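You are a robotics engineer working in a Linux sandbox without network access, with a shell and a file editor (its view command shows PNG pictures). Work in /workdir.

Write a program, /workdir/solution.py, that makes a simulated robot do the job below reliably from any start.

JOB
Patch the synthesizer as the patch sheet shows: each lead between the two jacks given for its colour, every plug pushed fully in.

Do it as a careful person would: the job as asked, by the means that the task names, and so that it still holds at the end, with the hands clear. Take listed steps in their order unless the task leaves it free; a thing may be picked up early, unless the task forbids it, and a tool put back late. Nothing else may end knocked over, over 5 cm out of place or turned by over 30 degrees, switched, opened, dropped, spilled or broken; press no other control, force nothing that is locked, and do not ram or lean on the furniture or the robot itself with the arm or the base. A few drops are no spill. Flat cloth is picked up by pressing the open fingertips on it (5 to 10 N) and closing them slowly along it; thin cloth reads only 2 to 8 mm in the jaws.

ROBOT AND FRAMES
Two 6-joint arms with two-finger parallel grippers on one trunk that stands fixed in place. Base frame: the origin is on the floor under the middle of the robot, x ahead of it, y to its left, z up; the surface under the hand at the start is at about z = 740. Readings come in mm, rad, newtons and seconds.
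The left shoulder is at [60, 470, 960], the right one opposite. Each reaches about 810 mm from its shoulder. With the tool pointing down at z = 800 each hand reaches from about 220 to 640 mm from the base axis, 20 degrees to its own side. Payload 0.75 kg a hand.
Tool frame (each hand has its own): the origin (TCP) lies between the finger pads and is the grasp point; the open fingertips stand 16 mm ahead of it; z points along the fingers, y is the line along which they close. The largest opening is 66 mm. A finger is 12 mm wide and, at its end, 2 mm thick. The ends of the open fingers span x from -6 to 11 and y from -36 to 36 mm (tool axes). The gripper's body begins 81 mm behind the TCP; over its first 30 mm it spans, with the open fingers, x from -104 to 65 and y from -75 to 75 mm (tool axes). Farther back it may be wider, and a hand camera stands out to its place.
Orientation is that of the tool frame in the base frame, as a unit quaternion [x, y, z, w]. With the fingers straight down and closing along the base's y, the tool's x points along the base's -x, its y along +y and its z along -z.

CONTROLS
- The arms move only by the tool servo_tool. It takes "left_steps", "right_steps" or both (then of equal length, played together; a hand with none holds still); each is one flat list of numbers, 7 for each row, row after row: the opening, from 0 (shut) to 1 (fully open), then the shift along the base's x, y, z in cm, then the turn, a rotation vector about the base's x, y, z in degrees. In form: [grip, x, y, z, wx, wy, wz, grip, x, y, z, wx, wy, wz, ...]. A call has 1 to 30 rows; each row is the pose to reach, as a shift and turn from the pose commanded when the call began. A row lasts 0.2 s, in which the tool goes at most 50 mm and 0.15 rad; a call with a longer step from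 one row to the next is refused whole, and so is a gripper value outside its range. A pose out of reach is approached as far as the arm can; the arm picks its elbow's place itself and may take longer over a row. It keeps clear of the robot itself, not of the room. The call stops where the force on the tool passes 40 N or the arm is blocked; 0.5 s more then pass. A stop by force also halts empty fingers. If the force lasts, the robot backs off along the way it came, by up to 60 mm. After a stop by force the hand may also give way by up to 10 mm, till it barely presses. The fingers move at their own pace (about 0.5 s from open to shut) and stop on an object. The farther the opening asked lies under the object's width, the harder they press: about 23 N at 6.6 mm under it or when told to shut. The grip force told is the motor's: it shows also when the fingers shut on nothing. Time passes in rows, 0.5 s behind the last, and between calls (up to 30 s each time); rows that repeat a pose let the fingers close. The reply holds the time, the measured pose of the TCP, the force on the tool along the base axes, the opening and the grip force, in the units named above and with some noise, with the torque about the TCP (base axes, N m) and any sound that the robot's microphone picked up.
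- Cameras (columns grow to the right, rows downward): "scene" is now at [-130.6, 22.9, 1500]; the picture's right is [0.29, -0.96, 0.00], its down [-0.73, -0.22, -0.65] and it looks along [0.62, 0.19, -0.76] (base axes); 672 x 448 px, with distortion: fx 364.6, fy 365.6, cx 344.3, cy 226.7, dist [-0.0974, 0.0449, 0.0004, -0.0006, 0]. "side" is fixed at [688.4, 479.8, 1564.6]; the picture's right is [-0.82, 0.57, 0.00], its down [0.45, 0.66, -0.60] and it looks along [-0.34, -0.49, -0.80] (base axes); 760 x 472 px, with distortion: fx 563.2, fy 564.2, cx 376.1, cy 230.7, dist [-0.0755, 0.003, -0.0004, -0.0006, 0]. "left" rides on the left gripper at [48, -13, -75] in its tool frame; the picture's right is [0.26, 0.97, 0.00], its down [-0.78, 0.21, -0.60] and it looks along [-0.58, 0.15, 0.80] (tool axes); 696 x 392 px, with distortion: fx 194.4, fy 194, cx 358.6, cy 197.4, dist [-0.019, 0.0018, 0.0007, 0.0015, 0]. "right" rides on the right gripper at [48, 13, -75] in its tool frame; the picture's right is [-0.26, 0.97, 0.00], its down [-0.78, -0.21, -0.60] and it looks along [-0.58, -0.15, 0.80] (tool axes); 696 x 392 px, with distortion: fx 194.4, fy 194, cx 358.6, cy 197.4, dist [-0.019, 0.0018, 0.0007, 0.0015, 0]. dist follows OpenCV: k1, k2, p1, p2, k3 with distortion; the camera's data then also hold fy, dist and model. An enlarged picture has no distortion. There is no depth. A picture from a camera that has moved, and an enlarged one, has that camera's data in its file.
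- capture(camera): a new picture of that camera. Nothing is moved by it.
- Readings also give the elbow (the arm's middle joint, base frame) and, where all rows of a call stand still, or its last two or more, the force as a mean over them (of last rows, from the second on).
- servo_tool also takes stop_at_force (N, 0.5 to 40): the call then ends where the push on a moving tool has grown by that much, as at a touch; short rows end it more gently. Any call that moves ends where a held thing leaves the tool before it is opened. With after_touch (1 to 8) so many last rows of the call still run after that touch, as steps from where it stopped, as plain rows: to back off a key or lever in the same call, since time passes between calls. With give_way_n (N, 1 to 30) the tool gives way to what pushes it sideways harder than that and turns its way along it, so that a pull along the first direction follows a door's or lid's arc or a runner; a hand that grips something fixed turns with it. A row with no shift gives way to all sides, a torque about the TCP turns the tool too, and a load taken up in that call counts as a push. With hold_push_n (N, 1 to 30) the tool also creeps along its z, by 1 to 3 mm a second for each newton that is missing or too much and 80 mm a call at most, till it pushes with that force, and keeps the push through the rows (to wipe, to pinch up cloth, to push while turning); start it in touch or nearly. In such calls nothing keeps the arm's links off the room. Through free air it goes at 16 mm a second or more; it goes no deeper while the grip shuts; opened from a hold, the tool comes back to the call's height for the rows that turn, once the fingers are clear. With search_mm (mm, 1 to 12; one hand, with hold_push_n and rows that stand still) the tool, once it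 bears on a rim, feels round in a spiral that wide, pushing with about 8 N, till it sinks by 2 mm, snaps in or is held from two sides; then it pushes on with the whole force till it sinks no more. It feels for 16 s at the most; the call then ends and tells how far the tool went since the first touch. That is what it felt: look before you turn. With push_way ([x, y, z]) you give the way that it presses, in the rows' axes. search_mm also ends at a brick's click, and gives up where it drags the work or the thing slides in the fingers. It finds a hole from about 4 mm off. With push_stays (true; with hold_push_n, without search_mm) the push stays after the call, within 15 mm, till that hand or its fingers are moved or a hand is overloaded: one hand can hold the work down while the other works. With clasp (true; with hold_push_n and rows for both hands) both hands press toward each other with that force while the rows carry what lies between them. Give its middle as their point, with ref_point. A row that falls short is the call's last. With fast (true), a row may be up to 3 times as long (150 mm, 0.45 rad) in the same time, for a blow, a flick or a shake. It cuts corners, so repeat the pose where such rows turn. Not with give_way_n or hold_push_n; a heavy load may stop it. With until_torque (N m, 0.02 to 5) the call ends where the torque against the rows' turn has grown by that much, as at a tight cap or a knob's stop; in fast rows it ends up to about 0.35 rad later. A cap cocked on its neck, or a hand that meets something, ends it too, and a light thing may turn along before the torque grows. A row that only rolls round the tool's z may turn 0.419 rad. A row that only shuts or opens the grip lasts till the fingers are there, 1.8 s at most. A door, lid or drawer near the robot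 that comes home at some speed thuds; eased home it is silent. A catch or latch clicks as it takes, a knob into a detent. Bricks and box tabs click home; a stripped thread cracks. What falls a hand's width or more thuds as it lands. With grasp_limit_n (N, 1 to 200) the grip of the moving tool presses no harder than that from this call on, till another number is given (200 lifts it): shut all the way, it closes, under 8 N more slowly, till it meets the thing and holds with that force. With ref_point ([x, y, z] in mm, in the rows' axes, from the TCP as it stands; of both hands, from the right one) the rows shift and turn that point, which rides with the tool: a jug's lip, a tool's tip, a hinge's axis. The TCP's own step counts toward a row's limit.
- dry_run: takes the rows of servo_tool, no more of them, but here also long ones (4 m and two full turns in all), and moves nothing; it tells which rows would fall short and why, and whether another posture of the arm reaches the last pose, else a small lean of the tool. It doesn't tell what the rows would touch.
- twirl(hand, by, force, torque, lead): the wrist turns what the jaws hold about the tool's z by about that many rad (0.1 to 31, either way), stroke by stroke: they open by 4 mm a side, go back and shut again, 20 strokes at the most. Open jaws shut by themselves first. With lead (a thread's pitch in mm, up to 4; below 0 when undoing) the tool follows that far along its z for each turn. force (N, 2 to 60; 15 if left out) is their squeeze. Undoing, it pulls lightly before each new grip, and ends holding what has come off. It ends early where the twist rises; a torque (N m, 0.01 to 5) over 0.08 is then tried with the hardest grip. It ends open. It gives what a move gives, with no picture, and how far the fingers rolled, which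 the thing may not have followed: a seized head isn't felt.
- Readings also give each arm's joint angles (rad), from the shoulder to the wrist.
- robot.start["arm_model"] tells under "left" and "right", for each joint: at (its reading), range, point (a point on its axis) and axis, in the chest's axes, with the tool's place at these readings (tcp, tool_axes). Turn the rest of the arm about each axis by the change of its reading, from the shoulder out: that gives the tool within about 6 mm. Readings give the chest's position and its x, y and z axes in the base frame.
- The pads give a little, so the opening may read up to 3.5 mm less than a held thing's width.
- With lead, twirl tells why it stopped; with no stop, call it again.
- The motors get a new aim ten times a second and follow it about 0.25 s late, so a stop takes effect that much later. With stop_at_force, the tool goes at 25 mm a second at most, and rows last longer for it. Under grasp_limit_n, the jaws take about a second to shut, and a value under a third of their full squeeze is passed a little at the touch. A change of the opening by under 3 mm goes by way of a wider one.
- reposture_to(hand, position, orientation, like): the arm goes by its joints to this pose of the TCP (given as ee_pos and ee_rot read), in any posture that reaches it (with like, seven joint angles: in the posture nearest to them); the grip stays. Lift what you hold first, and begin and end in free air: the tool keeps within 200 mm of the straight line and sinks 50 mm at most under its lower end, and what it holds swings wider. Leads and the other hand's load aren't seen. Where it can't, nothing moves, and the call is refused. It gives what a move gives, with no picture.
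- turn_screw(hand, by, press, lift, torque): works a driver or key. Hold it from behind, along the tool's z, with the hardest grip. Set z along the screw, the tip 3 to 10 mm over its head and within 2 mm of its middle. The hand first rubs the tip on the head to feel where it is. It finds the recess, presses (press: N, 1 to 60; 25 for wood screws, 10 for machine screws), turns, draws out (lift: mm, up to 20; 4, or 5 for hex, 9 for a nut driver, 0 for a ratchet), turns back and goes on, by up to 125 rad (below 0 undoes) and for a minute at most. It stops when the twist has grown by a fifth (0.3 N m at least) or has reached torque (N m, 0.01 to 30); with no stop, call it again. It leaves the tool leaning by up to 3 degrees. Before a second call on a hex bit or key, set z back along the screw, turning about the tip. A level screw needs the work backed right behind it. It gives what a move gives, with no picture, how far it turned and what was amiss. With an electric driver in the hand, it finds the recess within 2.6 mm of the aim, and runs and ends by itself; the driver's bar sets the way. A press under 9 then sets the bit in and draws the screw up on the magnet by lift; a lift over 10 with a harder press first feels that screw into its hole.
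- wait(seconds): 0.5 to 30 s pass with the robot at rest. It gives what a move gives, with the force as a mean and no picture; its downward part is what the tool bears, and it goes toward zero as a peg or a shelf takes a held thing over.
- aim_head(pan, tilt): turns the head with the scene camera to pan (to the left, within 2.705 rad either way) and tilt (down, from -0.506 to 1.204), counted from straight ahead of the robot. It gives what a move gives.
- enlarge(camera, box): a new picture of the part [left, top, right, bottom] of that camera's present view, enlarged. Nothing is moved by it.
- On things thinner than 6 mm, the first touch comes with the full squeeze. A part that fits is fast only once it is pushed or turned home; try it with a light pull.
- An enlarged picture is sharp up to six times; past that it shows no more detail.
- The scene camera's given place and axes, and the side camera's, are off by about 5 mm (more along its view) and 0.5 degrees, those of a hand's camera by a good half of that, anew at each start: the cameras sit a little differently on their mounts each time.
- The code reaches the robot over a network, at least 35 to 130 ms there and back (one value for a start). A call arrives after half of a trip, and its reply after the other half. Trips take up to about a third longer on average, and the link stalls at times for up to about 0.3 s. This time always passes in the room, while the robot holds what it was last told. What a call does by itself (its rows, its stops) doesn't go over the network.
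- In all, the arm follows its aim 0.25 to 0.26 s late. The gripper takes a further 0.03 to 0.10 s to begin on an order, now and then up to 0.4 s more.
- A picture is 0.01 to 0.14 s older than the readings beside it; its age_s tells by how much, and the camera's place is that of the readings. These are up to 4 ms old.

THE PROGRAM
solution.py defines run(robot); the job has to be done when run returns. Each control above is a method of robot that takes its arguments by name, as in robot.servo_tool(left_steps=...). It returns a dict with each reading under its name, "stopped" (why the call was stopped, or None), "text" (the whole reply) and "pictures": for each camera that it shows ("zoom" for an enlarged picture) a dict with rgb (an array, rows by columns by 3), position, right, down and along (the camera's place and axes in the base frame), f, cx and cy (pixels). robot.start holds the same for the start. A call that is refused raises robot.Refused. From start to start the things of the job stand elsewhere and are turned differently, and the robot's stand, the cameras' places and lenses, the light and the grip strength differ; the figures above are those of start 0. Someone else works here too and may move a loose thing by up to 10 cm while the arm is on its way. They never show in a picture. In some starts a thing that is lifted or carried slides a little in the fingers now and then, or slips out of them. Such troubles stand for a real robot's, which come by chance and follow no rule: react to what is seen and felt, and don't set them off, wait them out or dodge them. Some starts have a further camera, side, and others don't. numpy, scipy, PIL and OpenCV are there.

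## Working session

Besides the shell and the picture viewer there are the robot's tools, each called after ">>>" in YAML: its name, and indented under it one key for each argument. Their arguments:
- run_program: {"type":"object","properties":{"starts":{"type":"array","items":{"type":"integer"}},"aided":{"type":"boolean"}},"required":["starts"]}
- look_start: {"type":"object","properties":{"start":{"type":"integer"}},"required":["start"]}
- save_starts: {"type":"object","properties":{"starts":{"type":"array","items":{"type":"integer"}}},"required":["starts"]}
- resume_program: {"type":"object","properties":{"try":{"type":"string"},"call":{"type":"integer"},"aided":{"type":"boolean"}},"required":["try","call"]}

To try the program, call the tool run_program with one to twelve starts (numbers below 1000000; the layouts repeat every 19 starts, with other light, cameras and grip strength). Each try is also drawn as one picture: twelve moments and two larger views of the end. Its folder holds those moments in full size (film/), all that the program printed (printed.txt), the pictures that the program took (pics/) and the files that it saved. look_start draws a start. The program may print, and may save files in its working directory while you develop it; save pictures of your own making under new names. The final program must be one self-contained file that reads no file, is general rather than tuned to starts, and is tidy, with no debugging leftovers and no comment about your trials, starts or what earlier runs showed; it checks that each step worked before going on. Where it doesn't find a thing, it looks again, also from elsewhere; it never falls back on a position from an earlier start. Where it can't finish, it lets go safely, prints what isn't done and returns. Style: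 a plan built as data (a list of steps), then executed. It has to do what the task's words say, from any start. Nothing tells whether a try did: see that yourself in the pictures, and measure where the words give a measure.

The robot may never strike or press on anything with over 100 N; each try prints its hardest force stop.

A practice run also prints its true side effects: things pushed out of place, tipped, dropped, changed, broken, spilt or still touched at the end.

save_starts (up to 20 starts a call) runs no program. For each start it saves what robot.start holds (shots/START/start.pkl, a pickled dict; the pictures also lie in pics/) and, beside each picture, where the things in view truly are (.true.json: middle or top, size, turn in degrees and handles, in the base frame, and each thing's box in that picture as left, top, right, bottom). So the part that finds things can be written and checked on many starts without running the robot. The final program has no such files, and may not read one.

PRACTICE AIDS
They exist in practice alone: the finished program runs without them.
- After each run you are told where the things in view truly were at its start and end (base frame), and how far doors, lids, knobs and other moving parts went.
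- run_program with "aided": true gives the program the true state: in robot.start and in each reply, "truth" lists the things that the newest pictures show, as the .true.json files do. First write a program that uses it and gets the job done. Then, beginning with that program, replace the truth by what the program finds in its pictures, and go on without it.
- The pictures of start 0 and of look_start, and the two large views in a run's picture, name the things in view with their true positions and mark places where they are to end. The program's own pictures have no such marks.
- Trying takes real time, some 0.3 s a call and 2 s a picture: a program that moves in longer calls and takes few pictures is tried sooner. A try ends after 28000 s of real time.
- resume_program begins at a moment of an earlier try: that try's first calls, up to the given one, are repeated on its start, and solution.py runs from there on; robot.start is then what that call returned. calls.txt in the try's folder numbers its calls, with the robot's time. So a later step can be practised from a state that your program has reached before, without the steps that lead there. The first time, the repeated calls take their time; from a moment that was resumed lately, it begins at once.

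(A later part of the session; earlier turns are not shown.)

```bash
cd /workdir && ls && wc -l src/*.py && cat dev/t45.py && cat build.sh
```

```text
build.sh
dev
mont.py
pics
runs
shots
solution.py
src
src_019
src_020
src_021
src_024
start0
v
   70 src/00_head.py
  147 src/10_geometry.py
   49 src/20_colour.py
   48 src/25_fingers.py
  152 src/30_plug.py
  143 src/40_panel.py
   28 src/42_sheet.py
   97 src/45_arm.py
  228 src/50_hand.py
  211 src/55_bench.py
  132 src/60_grasp.py
  118 src/65_pick.py
  124 src/70_insert.py
  275 src/80_job.py
 1822 total
from replay import *
import sys,glob
np.set_printoptions(precision=0,suppress=True)
lib.log=lambda *a: print(*a,end=' ') if 'place cost' in a[0] else None
for d in sorted(glob.glob('runs/024_start*')):
    r=Replay(d); b=r.bench; p=r.patcher; seated=[]
    for l in r.out:
        if 'panel agree' in l: seated=[]
        if ' seat ' in l: seated.append(re.search(r'seat (\w+ \w+)',l)[1])
        if ' STEP ' in l: k0=int(l.split()[0]); step=eval(l[l.index('Step('):l.index(' real')])
        if ' choice ' in l: hand=r.hands[l.split()[2]]
        m=re.search(r'held \[(.*?)\] tip \[(.*?)\] tilt (\S+)',l)
        if m: t=np.radians(float(m[3])); w=np.array([np.cos(t),0,np.sin(t)]); held=Plug(np.array([float(x) for x in m[2].split()])-PIN*w,w)
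        if 'lay down' in l or 'SETBACK there is no place' in l and int(l.split()[0]) in (64,272):
            v=r.view(k0+1); b.overview,b.leads=v,Colours(v.rgb).leads().astype(np.float32); b.seated={j:'red' for j in seated}
            t0=time.time(); pose=best_resting_place(hand,b,held,[h for h in p.hands if p.stances(h,step)],p.anchor(step))
            print(d[14:],step.colour,step.ends,l[:48],'=>',pose and (pose(held.middle),describe(held.moved(pose))),round(time.time()-t0,1))
#!/bin/bash
cd /workdir
python3 - "$@" <<'Q'
import sys,glob
parts=[open(f).read().rstrip('\n') for f in sorted(glob.glob('src/*.py'))]
open('dev/lib.py','w').write('\n\n\n'.join(parts)+'\n')
if sys.argv[1:]==['final']:
    open('solution.py','w').write('\n'.join(l for l in '\n\n\n'.join(parts).split('\n') if '#DEV' not in l)+'\n')
elif sys.argv[1:]!=['lib']:
    parts+=[open(f).read().rstrip('\n') for f in sys.argv[1:]]
    open('solution.py','w').write('\n\n\n'.join(parts)+'\n')
Q
```

```bash
cd /workdir && cat src/80_job.py
```

```text
# ---------------------------------------------------------------- the job

Choice = namedtuple("Choice", "cost hand plug grasp jack")
Step = namedtuple("Step", "colour jacks ends")
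TRIES = 12

# The ways to set a lead's free end down, one after the other: how far toward its own jack, where along
# the panel's y, and by how many degrees the hand rolls, so that the cable hangs to that side.
LANDINGS = [(35, -185, 0), (130, -160, 40), (-130, -160, -40), (80, -185, 40)]


class Patcher:
    def __init__(self, robot):
        self.robot = robot
        self.troubles = (Setback, robot.Refused)
        self.hands = [Hand(robot, name) for name in ("left", "right")]
        self.bench = Bench(robot)
        self.tried, self.landings = [], cycle(LANDINGS)

    def let_go(self, hand):
        """Opens the fingers a little, draws them off whatever they are at and parks the hand."""
        for rise in (20, -5, 60):
            try:
                if hand.grip < RELEASE_OPENING:
                    hand.set_grip(RELEASE_OPENING)
                if hand.pose.t[2] < PANEL_Z + ARCH_HEIGHT:
                    back = -hand.pose.R[:, 2]
                    path = [hand.pose.shifted(by * back) for by in (6, 14, 24)] if hand.aim_known else [hand.pose]
                    path.append(path[-1].shifted(90 * back * [1, 1, 0] + rise * UP))
                    hand.travel(*map(hand.raised, path), pace=20)
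                hand.park()
                return
            except self.troubles as trouble:
                print(f"Drawing back: {trouble}")
                log('SETBACK let_go', trouble) #DEV
                snapshot(self) #DEV

    def attempt(self, action, subject):
        """Does one thing; whatever comes of it, the hands are clear afterwards."""
        try:
            action(subject)
        except self.troubles as trouble:
            print(f"Setback: {trouble}")
            log('SETBACK', trouble, truth(getattr(subject, 'colour', ''))) #DEV
            snapshot(self) #DEV
        for hand in self.hands:
            self.let_go(hand)

    def calibrate(self, hand):
        """Shows the panel to the hand's camera, to tie the hand's readings to the scene camera's."""
        bench, held = self.bench, held_plug(35)
        for module in ("LFO", "OSC", "CLOCK") if hand.name == "left" else ("FILTER", "ENV", "AMP"):
            jack = f"{module} OUT"
            stance = best_stance(hand, bench, held, None, jack)
            if stance:
                pose = bench.panel @ jack_axes(jack, stance.facing) @ upright(held, HOVER + [20, 0, 5])
                hand.travel(hand.raised(pose, PANEL_Z + 130), hand.raised(pose))
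                tool = hand.over_panel(hand.look(held.at(0), 2), bench.picture, bench.panel.inv() @ hand.pose, True)
                if tool:
                    hand.chain.calibrate(hand.joints, bench.panel @ tool)
                    hand.take(hand.reply)
                    log('drift', hand.name, hand.chain.shift, np.degrees(hand.chain.error[3:])) #DEV
                    return

    def review(self, plan):
        """Looks at the panel and notes which of the plan's jacks hold their plug, and where it is not home."""
        bench = self.bench
        view = bench.view_panel() or bench.find_panel()
        colours, wanted = Colours(view.rgb), {jack: step.colour for step in plan for jack in step.jacks}
        heights = {jack: bench.seat_height(view, colours, jack, colour) for jack, colour in wanted.items()}
        before = set(bench.seated) #DEV
        bench.seated = {jack: wanted[jack] for jack in wanted if heights[jack] is not None}
        bench.proud = {jack: heights[jack] for jack in bench.seated if heights[jack] > 1.9}
        log('GONE', before ^ set(bench.seated), bench.proud) if bench.proud or before != set(bench.seated) else None #DEV

    def far_eyes(self):
        yield self.bench.head
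        if "side" in self.robot.start["pictures"]:
            yield Eye(self.robot, "side").tied_to(self.bench.panel)

    def viewpoints(self):
        """The cameras to look for a plug with, one after the other."""
        yield from self.far_eyes()
        for hand, x in product(self.hands, (self.bench.panel.t[0], 260)):
            lookout = Pose(rotation([0, -0.5, 0]) @ hand.rest.R, [x, 0.35 * hand.rest.t[1], hand.rest.t[2]])
            hand.travel(hand.raised(lookout))
            yield Eye(self.robot, hand.name, hand.pose @ hand.mount)
            hand.park()

    def stances(self, hand, step, held=held_plug(35)):
        """How the hand would face each open jack of a step, if it can."""
        stances = {jack: best_stance(hand, self.bench, held, step.colour, jack)
                   for jack in step.jacks if jack not in self.bench.seated}
        log(' stances', hand.name, {j: (round(s.cost, 1), round(np.degrees(s.facing) - 90)) for j, s in stances.items() if s}) #DEV
        return {jack: stance for jack, stance in stances.items() if stance}

    def best_choice(self, step, plugs):
        """The best way to go on with these plugs, or None; without a jack if the plug must first be laid elsewhere.

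        A lead's first plug goes to the harder jack, since its second one has to be taken as it lies.
        """
        stances = {hand: self.stances(hand, step) for hand in self.hands}
        if not any(stances.values()):
            raise Setback(f"no hand can get at the jacks of the {step.colour} lead")
        hardship = {jack: np.mean([min(own[jack].cost, 8) if jack in own else 8 for own in stances.values()])
                    for jack in step.jacks}
        choices = []
        for hand, (plug, crowding) in product(self.hands, plugs):
            doubt = 30 * crowding + 20 * max(plug.misfit - 0.45, 0)
            doubt += 2 * self.tries_at(plug, self.hands) + 5 * self.tries_at(plug, [hand])
            grasp = best_grasp(hand, self.bench, plug, PLUGGING_TILTS)
            for jack, stance in self.stances(hand, step, grasp.held).items() if grasp else ():
                cost = stance.cost + 0.5 * (max(hardship.values()) - hardship[jack])
                choices.append(Choice(doubt + grasp.cost + cost, hand, plug, grasp, jack))
            grasp = best_grasp(hand, self.bench, plug, MOVING_TILTS)
            if grasp:
                choices.append(Choice(doubt + grasp.cost + 17, hand, plug, grasp, None))
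        return min(choices, key=lambda choice: choice.cost, default=None)

    def anchor(self, step):
        """Where one end of a step's lead is plugged in, or None."""
        return next((self.bench.panel(JACKS[jack]) for jack in step.jacks if jack in self.bench.seated), None)

    def tries_at(self, plug, hands):
        return sum(tried.hand in hands and np.linalg.norm(plug.middle - tried.plug.middle) < 20 for tried in self.tried)

    def choose_loose(self, step, count):
        """Looks for so many loose plugs, from one place after the other. Returns the best choice, or None."""
        doubtful = [tried.plug for tried in self.tried if tried.plug.misfit > 0.5]
        shunned = [plug for plug in doubtful if self.tries_at(plug, self.hands) > 1]
        for worst in (0.62, 0.8):
            for eye in self.viewpoints():
                plugs = self.bench.loose_plugs(eye, step.colour, worst, shunned)
                log(' eye', eye.camera, [round(float(p.crowding), 2) for p in plugs], 'truth', truth(step.colour)) #DEV
                choice = self.best_choice(step, plugs) if plugs else None
                if choice or len(plugs) == count:
                    return choice
        return None

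    def take(self, step, choice):
        """Picks the chosen plug up: (the hand, the plug in it, the jack it is meant for)."""
        if choice is None:
            self.tried.clear()
            raise Setback(f"no {step.colour} plug can be found and grasped")
        for hand in self.hands:
            hand.park()
        _, hand, plug, grasp, jack = choice
        log(' choice', hand.name, plug.at(-11), describe(plug), 'tilt', round(tilt_of(grasp.held)), grasp.side, round(grasp.cost, 1), jack) #DEV
        self.tried.append(choice)
        tilts = [PLUGGING_TILTS] * bool(jack) + [MOVING_TILTS]
        return hand, pick(hand, self.bench, step.colour, plug, grasp, tilts), jack

    def fetch(self, step):
        """Takes a plug that stands proud of its jack, else a loose one."""
        bench = self.bench
        for jack in step.jacks:
            if jack in bench.proud:
                log('UNPLUG', jack) #DEV
                del bench.seated[jack]
                plug = Plug(bench.panel(JACKS[jack]) + bench.proud[jack] * UP, -UP)
                return self.take(step, self.best_choice(step, [Loose(plug, 0)]))
        return self.take(step, self.choose_loose(step, len(set(step.jacks) - set(bench.seated))))

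    def hoisting(self, hand):
        """The way up, to peel a lead off whatever holds it, and on to where it hangs before the synthesizer."""
        x, y, z = self.bench.panel.inv()(hand.pose.t)
        place = self.bench.panel([x, min(y, -140), z])
        place[0] = max(place[0], self.bench.edge + 80)
        return [hand.raised(hand.pose, TABLE_Z + 220), hand.raised(Pose(hand.pose.R, place), TABLE_Z + 310)]

    def lay_down(self, hand, held, step):
        anchor = self.anchor(step)
        takers = [taker for taker in self.hands if self.stances(taker, step)] or self.hands
        pose = best_resting_place(hand, self.bench, held, takers, anchor)
        if pose is None:
            raise Setback("there is no place to lay the plug")
        log(' lay down', pose(held.middle), describe(held.moved(pose))) #DEV
        path = [hand.raised(hand.pose, PANEL_Z + 70)]
        if anchor is None:
            path = [*self.hoisting(hand), *[hand.raised(laying_start(pose, held))] * 3]
        hand.travel(*path, hand.raised(pose, TABLE_Z + 90), pace=20)
        hand.move(pose, pace=10)

    def free_end_lies_badly(self, insertion, step):
        """Whether the lead's other plug shows in a place where it can't be taken straight to its jack."""
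        bench = self.bench
        bench.seated[insertion.jack] = step.colour
        try:
            for eye in self.far_eyes():
                plugs = bench.loose_plugs(eye, step.colour, 0.55, [insertion.held.moved(insertion.hand.pose)])
                if plugs:
                    choice = self.best_choice(step, plugs)
                    log(' LANDED', eye.camera, plugs[0].plug.at(-11), describe(plugs[0].plug), round(float(plugs[0].crowding), 2), choice and (choice.jack, round(choice.grasp.cost, 1), round(choice.cost, 1)), truth(step.colour)) #DEV
                    return not (choice and choice.jack and choice.grasp.cost < 7)
            log(' LANDED unseen', truth(step.colour)) #DEV
            return False
        finally:
            del bench.seated[insertion.jack]

    def carry(self, insertion, step):
        """Brings the plug over its jack. On the way, a lead's free end is set down in front of the synthesizer."""
        hand, x = insertion.hand, JACKS[insertion.jack][0]
        hover, near = insertion.pose(HOVER), hand.raised(insertion.pose(HOVER + [-35, 0, 15]))
        if self.anchor(step) is not None:
            hand.travel(hand.raised(hand.pose.toward(near, 0.3), near.t[2]), near, hover, pace=20)
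            return
        toward, way_up = np.sign(np.mean([JACKS[jack][0] for jack in step.jacks]) - x), self.hoisting(hand)
        for aside, y, roll in islice(self.landings, len(LANDINGS)):
            R = rotation(np.radians(toward * roll) * insertion.frame.R[:, 0]) @ hover.R
            over = hand.raised(Pose(R, self.bench.panel([x + toward * aside, y, 0])), TABLE_Z + 300)
            way_down = [hand.raised(over.shifted(-70 * UP)), near]
            hand.travel(*way_up, over, over, over, *way_down, hover, pace=20)
            if not (hand.holds_plug() and self.free_end_lies_badly(insertion, step)):
                return
            way_up = [*way_down[::-1], over]

    def plug_in(self, step):
        """Plugs one more end of a lead in, or lays it where that can be done."""
        bench = self.bench
        hand, held, jack = self.fetch(step)
        stance = jack and best_stance(hand, bench, held, step.colour, jack)
        if stance:
            insertion = Insertion(hand, bench, step.colour, jack, held, stance.facing)
            try:
                self.carry(insertion, step)
                insertion.run()
                bench.seated[jack] = step.colour
                self.tried, self.landings = [], cycle(LANDINGS)
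                return
            except self.troubles as trouble:
                print(f"At {jack}: {trouble}")
                log('SETBACK insertion', trouble, truth(step.colour)) #DEV
                snapshot(self) #DEV
                held = insertion.held
                if insertion.tip()[2] < -3:
                    hand.lift(20)
        if hand.holds_plug():
            self.lay_down(hand, held, step)

    def done(self, step):
        return len(set(step.jacks) & set(self.bench.seated) - set(self.bench.proud)) >= step.ends

    def carry_out(self, plan):
        """Works on the first step that the panel doesn't show done, till no such step has a try left."""
        tries = dict.fromkeys(plan, TRIES)
        while step := next((step for step in plan if tries[step] and not self.done(step)), None):
            log('STEP', step, clock()) #DEV
            tries[step] -= 1
            self.attempt(self.plug_in, step)
            self.review(plan)


def make_plan(patch):
    """The steps in order: leads by their outputs from left to right, so that no plug bars the way to a later jack."""
    order = sorted(patch, key=lambda colour: min(JACKS[jack][0] for jack in patch[colour]))
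    return [Step(colour, patch[colour], ends) for colour in order for ends in (1, 2)]


def run(robot):
    patcher = Patcher(robot)
    plan = []
    try:
        for hand in patcher.hands:
            hand.park()
        patcher.bench.find_panel()
        patcher.bench.find_edge()
        plan = make_plan(patcher.bench.read_patch())
        for hand in patcher.hands:
            patcher.attempt(patcher.calibrate, hand)
        patcher.carry_out(plan)
    except patcher.troubles as trouble:
        print(f"Giving up: {trouble}")
    patched = [step.colour for step in plan if step.ends == 2 and patcher.done(step)]
    missing = [colour for colour in HUES if colour not in patched]
    print("Not patched: " + ", ".join(missing) if missing else "Every lead is patched.")
```

```bash
cd /workdir && cat src/60_grasp.py
```

```text
# ---------------------------------------------------------------- choosing grasps and stances

Grasp = namedtuple("Grasp", "cost held side")
Stance = namedtuple("Stance", "cost facing")

ACROSS = np.array([0.0, 1.0, 0.0])
TOWARD_CAMERA = unit([0.45, 0.0, -0.89])
HOVER = np.array([-10.0, 0.0, 24.0])
GRIP_POINT, GRIP_ALONG = np.array([1.0, 0.0, 11.8]), 15.0

# A held plug's tilt from the tool's x toward its z, in degrees. At the first ones the hand can
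# plug it in while its camera sees the jack; the others only serve to lay it down elsewhere.
PLUGGING_TILTS = (35, 30, 40, 45, 25, 20)
MOVING_TILTS = (35, 25, 15, 5, -5, -15, 55, 180, 195, 210)


def held_plug(tilt, roll=0):
    """A plug in the tool's axes, as deep between the fingertips as a table allows them when they roll round it."""
    way = np.array([np.cos(np.radians(tilt)), 0, np.sin(np.radians(tilt))])
    up = np.sign(way[0]) * np.array([way[2], 0, -way[0]])
    depth = min((corner - GRIP_POINT) @ up for corner in FINGER_EDGES[2]) + PLUG_HALF
    return Plug(GRIP_POINT + (depth - abs(roll) / 6) * up + GRIP_ALONG * way, way)


def tilt_of(held):
    return np.degrees(np.arctan2(held.way[2], held.way[0]))


def grasp_pose(held, side, plug, back=0.0):
    """The tool's pose with a plug where it is to be held, closing along side; or so far back from there."""
    R = axes(plug.way, side) @ axes(held.way, ACROSS).T
    return Pose(R, plug.middle + R @ (back * TOWARD_CAMERA - held.middle))


def level_side(held, plug):
    return np.sign(held.way[0]) * unit(np.cross(plug.way - [1e-3, 0, 0], UP))


def awkwardness(hand, bench, poses, opening):
    """A cost for going to the last of these poses through the others; infinite where the hand can't."""
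    ease = np.inf
    for pose in poses[::-1]:
        ease = min(ease, hand.chain.ease(pose))
        if ease < 0.7:
            return np.inf
    clearance = min(bench.clearance(hand, pose, opening) for pose in poses)
    return 3 / ease ** 2 + max(10 - clearance, 0) ** 2 / 25 if clearance > 0 else np.inf


def best_grasp(hand, bench, plug, tilts, rolls=None, near=None):
    """The easiest grasp of a plug, if need be one that is turned little from the pose near; or None."""
    flat = plug.way[2] > -0.2
    best = Grasp(np.inf, None, None)
    for tilt, roll in product(tilts, rolls or sorted(range(-18, 19, 6) if flat else range(-165, 181, 15), key=abs)):
        held = held_plug(tilt, roll * flat)
        side = rotation(np.radians(roll) * plug.way) @ level_side(held, plug)
        poses = [grasp_pose(held, side, plug, back) for back in (60, 25, 0)]
        cost = min(((tilt - 35) / 6.5) ** 2, 5 + abs(tilt - 35) / 50) + (side[2] / (0.12 if flat else 0.5)) ** 2
        cost += near.turn_to(poses[0]) / 20 if near else 0
        if cost < best.cost and poses[0].R[2, 2] < -0.3:
            cost += awkwardness(hand, bench, poses, PICK_OPENING)
            best = min(best, Grasp(cost, held, side), key=lambda grasp: grasp.cost)
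    return best if best.held else None


def upright(held, tip):
    """The tool's pose, facing along x, with its plug pointing down and the plug's tip at a place."""
    R = axes(-UP, [1, 0, 0]) @ axes(held.way, UP).T
    return Pose(R, tip - R @ held.tip)


def jack_axes(jack, facing):
    return Pose(rotation(facing * UP), JACKS[jack])


def best_stance(hand, bench, held, colour, jack):
    """The easiest way to face a jack with a held plug, as an angle in the panel's axes; or None."""
    if not 14 < tilt_of(held) < 54:
        return None
    stances = []
    for aside in range(-70, 71, 5):
        frame = bench.panel @ jack_axes(jack, np.radians(90 + aside))
        poses = [frame @ upright(held, tip) for tip in (HOVER, -PIN * UP)]
        cost = (aside / 35) ** 2 + awkwardness(hand, bench, poses, RELEASE_OPENING)
        if cost < np.inf:
            cost += bench.tangle(poses[-1], {**bench.seated, jack: colour})
        stances.append(Stance(cost, np.radians(90 + aside)))
    return min(stances) if min(stances).cost < np.inf else None


def laying_start(pose, held):
    """Where a hanging lead has to begin, so that it is laid out behind its plug on the way to a pose."""
    return pose.shifted(-150 * pose.R @ held.way + 285 * UP)


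def free_places(bench, anchor):
    """Plugs lying on the table, each with a cost for what their lead would come to lie on; cheapest first."""
    places = []
    for x, y, angle in product(range(-350, 351, 50), range(-210, -119, 30), np.radians(range(0, 360, 30))):
        plug = Plug([x, y, TABLE_Z + PLUG_HALF - PANEL_Z], heading(angle)).moved(bench.panel)
        cost = 40 * bench.litter(plug.middle, 35) + 15 * bench.litter(plug.at(-110), 60)
        if anchor is None:
            cost += max(y + 140, y - 220 * np.sin(angle) + 140, 0) / 15
            cost += max(bench.edge + 115 - plug.at([0, -220])[:, 0].min(), 0) ** 2 / 200
        else:
            away = (plug.shoulder - anchor) * [1, 1, 0]
            cost += ((np.linalg.norm(away) - 135) / 20) ** 2 + (angle_between(away, plug.way) / 25) ** 2
        places.append((cost, plug))
    return sorted(places, key=lambda place: place[0])


def best_resting_place(hand, bench, held, takers, anchor):
    """The pose in which to lay a held plug down so that one of the takers can grasp it for plugging, or None.

    anchor is where the lead's other end is plugged in, if it is. The plug is then leant on its pin, and may fall flat.
    """
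    def regrasping(plug, rolls):
        grasps = [best_grasp(taker, bench, plug, [35, 25], rolls) for taker in takers]
        return min([grasp.cost for grasp in grasps if grasp] + [10])

    best = (np.inf, None)
    for cost, lying in free_places(bench, anchor):
        if cost >= best[0]:
            break
        plug = lying if anchor is None else Plug(lying.shoulder + 6 * UP, lying.way - 0.7 * UP)
        pose = grasp_pose(held, level_side(held, plug), plug).shifted(3 * UP)
        cost += awkwardness(hand, bench, [pose.shifted(80 * UP), pose.shifted(3 * UP)], PICK_OPENING)
        if cost < best[0]:
            cost += regrasping(lying, [0]) + regrasping(plug, [0] if plug is lying else [0, -30, 30])
            best = min(best, (cost, pose), key=lambda place: place[0])
    log('  place cost', round(best[0], 1)) #DEV
    return best[1]
```

```bash
cd /workdir && cat src/00_head.py src/50_hand.py src/65_pick.py
```

```text
"""Patches the synthesizer as its patch sheet shows. Lengths are in mm."""

from collections import namedtuple
from itertools import cycle, islice, product

import cv2
import numpy as np
from scipy import ndimage
from scipy.spatial import cKDTree
from scipy.spatial.transform import Rotation

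PIXEL_MIDDLE = 0.5
TABLE_Z = 740.0
TABLE_MIDDLE = np.array([420.0, 0.0, TABLE_Z])

# The leads' colours: their hue, how far it may stray, and their least saturation.
HUES = {"red": (2, 14, 0.45), "yellow": (48, 14, 0.45), "green": (122, 50, 0.28), "blue": (220, 26, 0.3),
        "purple": (280, 35, 0.3)}

# A plug, along its axis from the shoulder that meets the panel.
PIN, BODY, TAIL = 14.0, 26.0, 10.0
PIN_RADIUS, BODY_RADIUS, TAIL_RADII, CABLE_RADIUS = 1.75, 5.5, (4.5, 2.8), 1.9
PLUG_HALF = 5.1

# An arching cable holds its loose plug up on the pin, about so many degrees from upright.
USUAL_LEAN = 47.0

# The panel, seen from the front: x to the right, y to the back, from its middle.
PANEL_Z = TABLE_Z + 52.0
PANEL_HALF, SYNTH_HALF = np.array([168.0, 60.0]), (182.0, 63.0)
MODULES = [("CLOCK", "RUN", "RESET"), ("LFO", "RATE", "SYNC"), ("OSC", "PITCH", "WIDTH"),
           ("ENV", "GATE", "HOLD"), ("FILTER", "IN", "CUTOFF"), ("AMP", "IN", "LEVEL")]
MODULE_X = 56.0 * (np.arange(6) - 2.5)
JACKS = {f"{module} {name}": np.array([x + dx, y, 0.0])
         for (module, first, second), x in zip(MODULES, MODULE_X)
         for name, dx, y in ((first, -14, 4), (second, 14, 4), ("OUT", 0, -34))}
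KNOB_Y = 46.0
ARCH_HEIGHT = 100.0

# The patch sheet leans back and shows the panel enlarged, this far up from its foot.
SHEET_LEAN, DIAGRAM_SCALE, DIAGRAM_RISE = np.radians(30), 1.13, 201.0

# Outline edges of one finger in the tool's axes, y counted from its gripping face.
FINGER_EDGES = np.array([[[7.4, 2.45, 16], [15.0, 17.5, -20]],
                         [[-21.1, 5.5, -40], [-1.95, 0.4, 16]],
                         [[-1.95, 0.4, 16], [7.4, 0.4, 16]]])
FULL_OPENING, LOOK_OPENING, PICK_OPENING, RELEASE_OPENING = 66.0, 44.0, 22.0, 18.0
HELD_OPENING, HELD_SLACK = 9.8, 1.6
TOUCH_FORCE = 7.0

# Sections of one finger (z, x from and to, y from and to) and the hand's blocks (x, y and z, each from and to).
FINGER_SECTIONS = np.array([[-77, -26, 27, 6.5, 26], [-44, -22, 26, 6, 26], [-30, -18, 17, 4.6, 21.7],
                            [16, -2, 7.4, 0.3, 2.5]])
HAND_BLOCKS = [((-26, 22), (-75, 75), (-113, -77)), ((45, 65), (-24, 24), (-95, -75)),
               ((-104, -62), (-22, 22), (-148, -95)), ((-118, -104), (-22, 22), (-148, -115)),
               ((-35, 35), (-35, 35), (-230, -113))]

# The robot's own stand and shoulders, as upright blocks: x, y, half their width and depth, and their top.
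ROBOT_POSTS = [(0, 0, 180, 600, 834), (60, 470, 105, 105, 1020), (60, -470, 105, 105, 1020)]

# The arm's joints: sag and growth of the friction band (rad for each N m of load), the band itself (rad)
# and their stiffness (N m for each rad).
SAG = np.array([0, 2.9, 2.0, 9.0, 4.0, 0]) / 1000
BAND = np.array([2.4, 8.0, 6.0, 2.0, 2.5, 2.0]) / 1000
BAND_GROWTH = np.array([0, 1.6, 0, 0, 0, 0]) / 1000
STIFFNESS = np.array([150.0, 265.0, 265.0, 150.0, 150.0, 40.0])


class Setback(Exception):
    """A step did not work; the scene has to be looked at anew."""
# ---------------------------------------------------------------- the hands

def enlarged(robot, camera, size, middle, zoom):
    """A new picture round a pixel of a camera's view."""
    extent = np.round(size / zoom)
    corner = np.clip(np.round(np.ravel(middle) - extent / 2), 0, size - extent)
    reply = robot.enlarge(camera=camera, box=[int(n) for n in (*corner, *(corner + extent))])
    return View(reply["pictures"]["zoom"])


def row_count(a, b, pace, turn):
    return int(max(np.linalg.norm(b.t - a.t) / pace, np.linalg.norm(rotvec(b.R @ a.R.T)) / turn)) + 1


def rows_through(targets, pace, turn=0.12):
    """Poses along straight lines through the targets, without the first, at most pace mm and turn rad apart."""
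    poses = []
    for a, b in zip(targets, targets[1:]):
        count = row_count(a, b, pace, turn)
        poses += [a.toward(b, (i + 1) / count) for i in range(count)]
    return poses


class Hand:
    """One arm with its gripper and camera.

    The robot is spoken to by the chain of its motors; all else goes by a calibrated one.
    A joint sticks until its aim leads it by its friction band, so the hand keeps
    track of where in that band each aim lies, and takes up the slack as it sets off.
    """

    def __init__(self, robot, name):
        self.robot, self.name = robot, name
        self.motors, self.chain = Chain(robot.start, name), Chain(robot.start, name)
        self.take(robot.start)
        self.aim, self.slack, self.offset = self.joints, np.zeros(6), np.zeros(6)
        self.aim_known = False
        self.heard = ""
        self.lens = View(robot.start["pictures"][name])
        self.read_mount = self.pose.inv() @ self.lens.pose
        self.mount, self.mount_seen = fit_mount(self.lens, self.read_mount)
        self.grip = FULL_OPENING
        self.rest = Pose(axes(-UP, [-1, 0, 0]), [300, 420 if name == "left" else -420, TABLE_Z + 260])

    def take(self, reply):
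        """Takes in a reply's readings; the finer reading of the tool's place sharpens the joint angles."""
        self.reply = reply
        coarse = self.reading("joint angles")[self.chain.moving]
        read = Pose(Rotation.from_quat(self.reading("ee_rot")).as_matrix(), self.reading("ee_pos"))
        miss, J = self.motors.miss(coarse, read)
        self.joints = coarse + np.linalg.solve(J.T @ J + 100 ** 2 * np.eye(6), J.T @ miss)
        self.pose = self.chain.pose(self.joints)
        self.opening = float(self.reading("grip_width"))
        self.force = self.reading("force")

    def reading(self, what):
        return np.array(self.reply[f"{self.name}_{what}"], float)

    def send(self, aims):
        """Gives the joints these aims, one to a row."""
        command = self.motors.pose(self.aim)
        poses = rows_through([command, *map(self.motors.pose, aims)], 48, 0.145)
        for part in np.array_split(poses, -(-len(poses) // 30)):
            rows = [[self.grip / FULL_OPENING, *(pose.t - command.t) / 10, *np.degrees(rotvec(pose.R @ command.R.T))]
                    for pose in part]
            self.take(self.robot.servo_tool(**{f"{self.name}_steps": np.ravel(rows).tolist()}))
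            self.heard += str(self.reply.get("heard", ""))
            if self.reply["stopped"] or "out of reach" in self.reply["text"]:
                self.aim, self.aim_known = self.joints, False
                raise Setback(self.reply["stopped"] or f"the {self.name} hand fell short")
            command = part[-1]
        self.aim = aims[-1]
        self.robot.aims.append((self.robot.n, self.name, self.aim, self.joints, self.force, self.reading('ft_torque'))) #DEV

    def follow(self, path, strain=None):
        """Goes through joint angles: in free air, or against something with this strain in the joints."""
        start, aims = self.joints, []
        for before, joints in zip([start, *path], path):
            step = joints - before
            self.slack = self.slack + 0.8 * np.minimum(np.abs(step) / 0.002, 1) ** 2 * (np.sign(step) - self.slack)
            self.offset = self.offset * np.exp(-np.abs(step).max())
            sag, band = self.chain.friction(joints)
            aims.append(joints + sag + band * self.slack + self.offset + (0 if strain is None else strain))
        self.send(aims + aims[-1:])
        if strain is None and not self.touches():
            lead = self.aim - self.joints - sag
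            slid = (self.joints - start) * np.sign(step) > 0.1 * band + 0.0005
            self.slack = np.where(slid, np.sign(step), np.clip((lead - self.offset) / band, -1, 1))
            self.offset = np.clip(self.offset + 0.6 * (lead - band * self.slack - self.offset), -0.012, 0.012)

    def joints_at(self, pose, near=None):
        joints = self.chain.solve(pose, near)
        if joints is None or self.chain.room(joints) < 0:
            raise Setback(f"the {self.name} hand can't reach")
        return joints

    def move(self, *targets, pace=4.0, strain=None):
        """Goes in straight lines."""
        path = [self.joints]
        for pose in rows_through([self.pose, *targets], pace):
            path.append(self.joints_at(pose, path[-1]))
        self.follow(path[1:], strain)

    def travel(self, *targets, pace=35.0):
        """Goes by its joints, which is sure to stay within their limits."""
        path, before = [self.joints], self.pose
        for target in targets:
            joints = self.joints_at(target)
            count = max(row_count(before, target, pace, 0.12), int(np.abs(joints - path[-1]).max() / 0.2))
            path += list(np.linspace(path[-1], joints, count + 1)[1:])
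            before = target
        self.follow(path[1:])

    def press(self, target, point, force):
        """Goes to a pose, pushing with a force at a point of the tool."""
        self.move(target, strain=self.chain.strain(self.joints, point, force))

    def lift(self, height):
        """Goes straight up by a little, which makes a light pull; lets go if what it holds is fast."""
        start = self.pose
        self.move(start.shifted(height * UP), pace=7)
        log('  lift', round(self.pose.t[2] - start.t[2] - height, 1), self.force) #DEV
        if self.pose.t[2] < start.t[2] + height - 11:
            self.offset = np.zeros(6)
            self.move(start, strain=0)
            self.set_grip(RELEASE_OPENING)
            raise Setback(f"the plug in the {self.name} hand does not come up")

    def set_grip(self, grip):
        self.grip = grip
        self.send([self.aim] * 3)

    def touches(self):
        return self.force[2] > TOUCH_FORCE

    def holds_plug(self):
        return abs(self.opening - HELD_OPENING) < HELD_SLACK

    def raised(self, pose, z=0.0):
        """The pose at least at a height, drawn in and turned toward the resting pose as far as the arm needs."""
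        pose = pose.shifted(max(z - pose.t[2], 0) * UP)
        inward = unit((self.chain.points[1] - self.chain.wrist(pose)) * [1, 1, 0])
        for drawn, turned in sorted(product(range(13), repeat=2), key=sum):
            easier = pose.toward(Pose(self.rest.R, pose.t), turned / 12).shifted(20 * drawn * inward)
            if self.chain.ease(easier) > 0.5:
                break
        return easier

    def at_rest(self):
        return np.linalg.norm(self.pose.t - self.rest.t) < 30

    def park(self):
        """Goes up and aside, out of the scene camera's view."""
        if not self.at_rest():
            self.travel(self.raised(self.pose, TABLE_Z + 190), self.rest, pace=45)
        if not self.aim_known:
            like = np.zeros(7)
            like[self.chain.moving] = self.aim = self.joints_at(self.rest)
            pose = self.motors.pose(self.aim)
            self.take(self.robot.reposture_to(hand=self.name, position=pose.t.tolist(), like=like.tolist(),
                                              orientation=Rotation.from_matrix(pose.R).as_quat().tolist()))
            self.offset, self.aim_known = np.zeros(6), True

    def look(self, point, zoom):
        """An enlarged picture round a point given in the tool's axes."""
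        return enlarged(self.robot, self.name, self.lens.size, self.lens.pixels(self.mount.inv()(point)), zoom)

    def over_panel(self, view, picture, tool, rough):
        """The tool's pose in the panel's axes, from a close or a rough guess of it; None if the panel doesn't show."""
        hidden = finger_mask(view, self.mount, self.opening, 0.4) | Colours(view.rgb).leads(margin=2)
        spread, reaches = np.array([8, 8, 8, 4, 4, 4.0]), (64, 20, 6, 3) if rough else (20, 6, 3)
        around, neighbours = product((0, -20, 20), (0, -25, 25), [0]), product((0, -56, 56), [0], [0])
        for shifts in (around, neighbours) if rough else ([0],):
            tool, agree = max((track_panel(view, tool.shifted(shift), self.mount, picture, spread, reaches, hidden)
                               for shift in shifts), key=lambda found: found[1])
        log(' agree', agree) #DEV
        return tool if agree >= 12 else None


class Sight:
    """What a hand's camera shows of a lead; plugs are given in the tool's axes."""

    def __init__(self, hand, colour, point, zoom):
        self.mount, self.view = hand.mount, hand.look(point, zoom)
        self.colours = Colours(self.view.rgb)
        self.cover = self.colours.cover(colour)
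        self.fingers = finger_mask(self.view, hand.mount, hand.opening, 0.4)
        self.hidden = self.fingers | self.colours.leads(but=colour)

    def fit(self, guess, spread):
        guess = guess.moved(self.mount.inv())
        return fit_plug(self.view, self.cover, guess, guess.middle, spread, self.hidden).moved(self.mount)

    def search(self, guess, doubt):
        """The plug that shows within doubt (mm) of a guess, or None."""
        expected = guess.moved(self.mount.inv())
        plugs = []
        for pixel, way in plug_shapes(self.cover, self.view.focal[0] / expected.middle[2], 3):
            for sense in (1, -1):
                ray, ways = slanted_ways(self.view, pixel, sense * way, (-30, 0, 30))
                middle = ray * np.linalg.norm(expected.middle)
                if np.linalg.norm(middle - expected.middle) < doubt + 10:
                    plugs += [self.fit(Plug(middle + w * BODY / 2, w).moved(self.mount), [doubt / 2, 8, 8, 15, 12])
                              for w in ways if w @ expected.way > 0.3]

        def unlikeness(plug):
            aside = np.linalg.norm(np.cross(plug.middle - guess.middle, unit(plug.middle - self.mount.t)))
            return plug.misfit + angle_between(plug.way, guess.way) / 300 + aside / (3 * doubt)

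        log('   search', [(round(p.misfit, 2), int(angle_between(p.way, guess.way)), int(np.linalg.norm(p.middle - guess.middle))) for p in plugs]) #DEV
        return min((plug for plug in plugs if plug.misfit < 0.7), key=unlikeness, default=None)

    def plug(self, guess):
        """The plug that is expected close to a guess, or None."""
        plug = self.fit(guess, [4, 4, 4, 6, 6])
        if plug.misfit < 0.35:
            return plug
        plugs = [found for found in (plug, self.search(guess, 20)) if found and found.misfit < 0.7]
        return min(plugs, key=lambda found: found.misfit, default=None)

    def tempered(self, seen, guess, trust=1.0):
        """A seen plug whose distance and slant, which show poorly, are drawn toward those of a guess."""
        ray = unit(seen.middle - self.mount.t)
        doubt = 1 - trust * np.interp(seen.misfit, [0.13, 0.4], [0.9, 0.25])
        slant = (seen.way + doubt * (guess.way - seen.way)) @ ray
        way = unit(seen.way - ray * (seen.way @ ray)) * np.sqrt(1 - slant ** 2) + slant * ray
        middle = seen.middle + doubt * ray * ((guess.middle - seen.middle) @ ray)
        return Plug(middle + way * BODY / 2, way, seen.misfit)
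# ---------------------------------------------------------------- picking a plug up

class Approach:
    """Brings the open fingers round a resting plug, looking after each move.

    tilts holds the sets of tilts to choose another grasp from, the preferred set first.
    """

    def __init__(self, hand, bench, colour, plug, grasp, tilts):
        self.hand, self.bench, self.colour, self.grasp, self.tilts = hand, bench, colour, grasp, tilts
        self.planned = self.found = plug
        self.floor = -np.inf

    def levelled(self, middle):
        """A plug like the found one, round a middle; one that lies nearly flat is taken to lie flat."""
        way = unit(self.found.way * [1, 1, self.found.way[2] < -0.2])
        return Plug(middle + way * BODY / 2, way)

    def pose(self, back):
        return grasp_pose(self.grasp.held, self.grasp.side, self.levelled(self.found.middle), back)

    def look(self, far=False):
        hand = self.hand
        guess = self.found.moved(hand.pose.inv())
        sight = Sight(hand, self.colour, guess.middle, 2.2 if far else 3)
        seen = sight.search(guess, 30) if far else sight.plug(guess)
        if seen is None:
            raise Setback(f"the {self.colour} plug is not where it was")
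        self.raw = seen #DEV
        found = sight.tempered(seen, guess, 0.4 if far else 1).moved(hand.pose)
        ray = found.middle - hand.pose(hand.mount.t)
        log(' found', found.middle - self.found.middle, describe(found), describe(seen.moved(hand.pose)), round(found.misfit, 2)) if far else None #DEV
        self.found = found.moved(Pose(t=ray / ray[2] * max(self.floor - found.middle[2], 0)))

    def grasp_stands(self):
        """Chooses the grasp anew if the plug lies otherwise than planned. Returns whether the hand is turned for it."""
        hand, planned = self.hand, self.planned
        shift = (self.found.middle - planned.middle) * [1, 1, 0]
        astray = np.linalg.norm(shift) > 16 or min(hand.chain.ease(self.pose(back)) for back in (0, 20)) < 0.4
        way = self.levelled(planned.middle).way
        if astray or angle_between(way, planned.way) > 10:
            rise = resting_height(way) - resting_height(planned.way)
            self.planned = self.levelled(planned.middle + astray * shift + rise * UP)
            grasps = (best_grasp(hand, self.bench, self.planned, tilts, near=hand.pose) for tilts in self.tilts)
            self.grasp = next(filter(None, grasps), None)
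            if self.grasp is None:
                raise Setback(f"the {hand.name} hand has no room at the {self.colour} plug")
            log(' regrasp', astray, describe(self.planned), round(tilt_of(self.grasp.held)), self.grasp.side, round(self.grasp.cost, 1), round(hand.pose.turn_to(self.pose(0)))) #DEV
        return hand.pose.turn_to(self.pose(0)) < 22

    def step(self, backs, limits):
        """Moves on toward the plug and looks. Returns the miss as a share of its limits: aside, deep and along."""
        hand, held = self.hand, self.grasp.held
        hand.move(*map(self.pose, backs), pace=4 + backs[-1] / 4)
        if backs[-1] == 0 and hand.touches():
            self.floor = min(hand.pose(held.middle)[2] + 0.5, self.found.middle[2] + 6)
        self.look()
        target = self.pose(backs[-1])
        miss = (hand.pose.inv()(target(held.middle)) - held.middle) @ axes(held.way, ACROSS)
        log(' back', backs[-1], 'miss', miss, 'tilt', round(tilt_of(self.raw), 1), round(np.degrees(self.raw.way[1]), 1), 'fit', round(self.raw.misfit, 2), 'F', hand.force, 'z', round(self.found.middle[2], 1)) #DEV
        return max(*np.abs(miss) / limits, hand.pose.turn_to(target) / 9)

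    def draw_near(self):
        hand, hover = self.hand, self.pose(60)
        hand.grip = LOOK_OPENING
        hand.travel(hand.raised(hover, hover.t[2] + 90), hover)
        self.look(far=True)
        miss = np.inf
        for allowed in (1, 1, 1, 1, 2, 2, 2, 2):
            if not self.grasp_stands():
                hand.travel(hand.raised(hand.pose, self.pose(45).t[2]), self.pose(55), pace=15)
                self.look(far=True)
                miss = np.inf
            elif miss < allowed and hand.pose.turn_to(self.pose(0)) < 9 * allowed:
                return
            else:
                hand.grip = PICK_OPENING
                miss = self.step([20], [3, 6, 5])
        raise Setback(f"the fingers do not come to rest over the {self.colour} plug")

    def run(self):
        """Returns the plug between the fingers, in the tool's axes."""
        hand, backs = self.hand, [13, 0]
        self.draw_near()
        for allowed in (1, 1, 1.4, 2, 2):
            if self.step(backs, [3, 2.8, 2]) < allowed:
                if hand.force[2] > 1.5 * TOUCH_FORCE:
                    hand.move(hand.pose.shifted(0.5 * UP), strain=0)
                return self.found.moved(hand.pose.inv())
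            backs = [7, 0] if hand.touches() else [0]
        raise Setback(f"the fingers do not come to rest round the {self.colour} plug")


def pick(hand, bench, colour, plug, grasp, tilts):
    """Grasps a plug under the hand camera's eye and lifts it. Returns it in the tool's axes."""
    seen = Approach(hand, bench, colour, plug, grasp, tilts).run()
    hand.set_grip(0)
    log(' closed', hand.opening, hand.force) #DEV
    if not hand.holds_plug():
        raise Setback(f"the fingers did not close on the {colour} plug alone")
    hand.lift(20)
    hand.move(hand.raised(hand.pose, hand.pose.t[2] + 30), pace=10)
    return check_held(hand, colour, Plug(seen.shoulder * [1, 0, 1], seen.way * [1, 0, 1]))


def check_held(hand, colour, held, sight=None):
    """The held plug, as known so far and as the hand's camera shows it now."""
    if not hand.holds_plug():
        raise Setback(f"the {colour} plug slipped out of the fingers")
    sight = sight or Sight(hand, colour, held.middle, 3)
    seen, unmoved = sight.plug(held), sight.fit(held, [0.01, 0.3, 0.3, 0.3, 0.01])
    if seen is None:
        log(' held unseen', round(unmoved.misfit, 2)) #DEV
        return held
    log(' held', seen.at(-GRIP_ALONG) - GRIP_POINT, 'tip', seen.tip, 'tilt', round(tilt_of(seen), 1), round(np.degrees(seen.way[1]), 1), 'fit', round(seen.misfit, 2), round(unmoved.misfit, 2), 'w', hand.opening) #DEV
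    if seen.misfit < 0.6 * unmoved.misfit:
        return sight.tempered(seen, held)
    return sight.tempered(seen, held, 0.5) if seen.misfit < 1.1 * unmoved.misfit else unmoved
```

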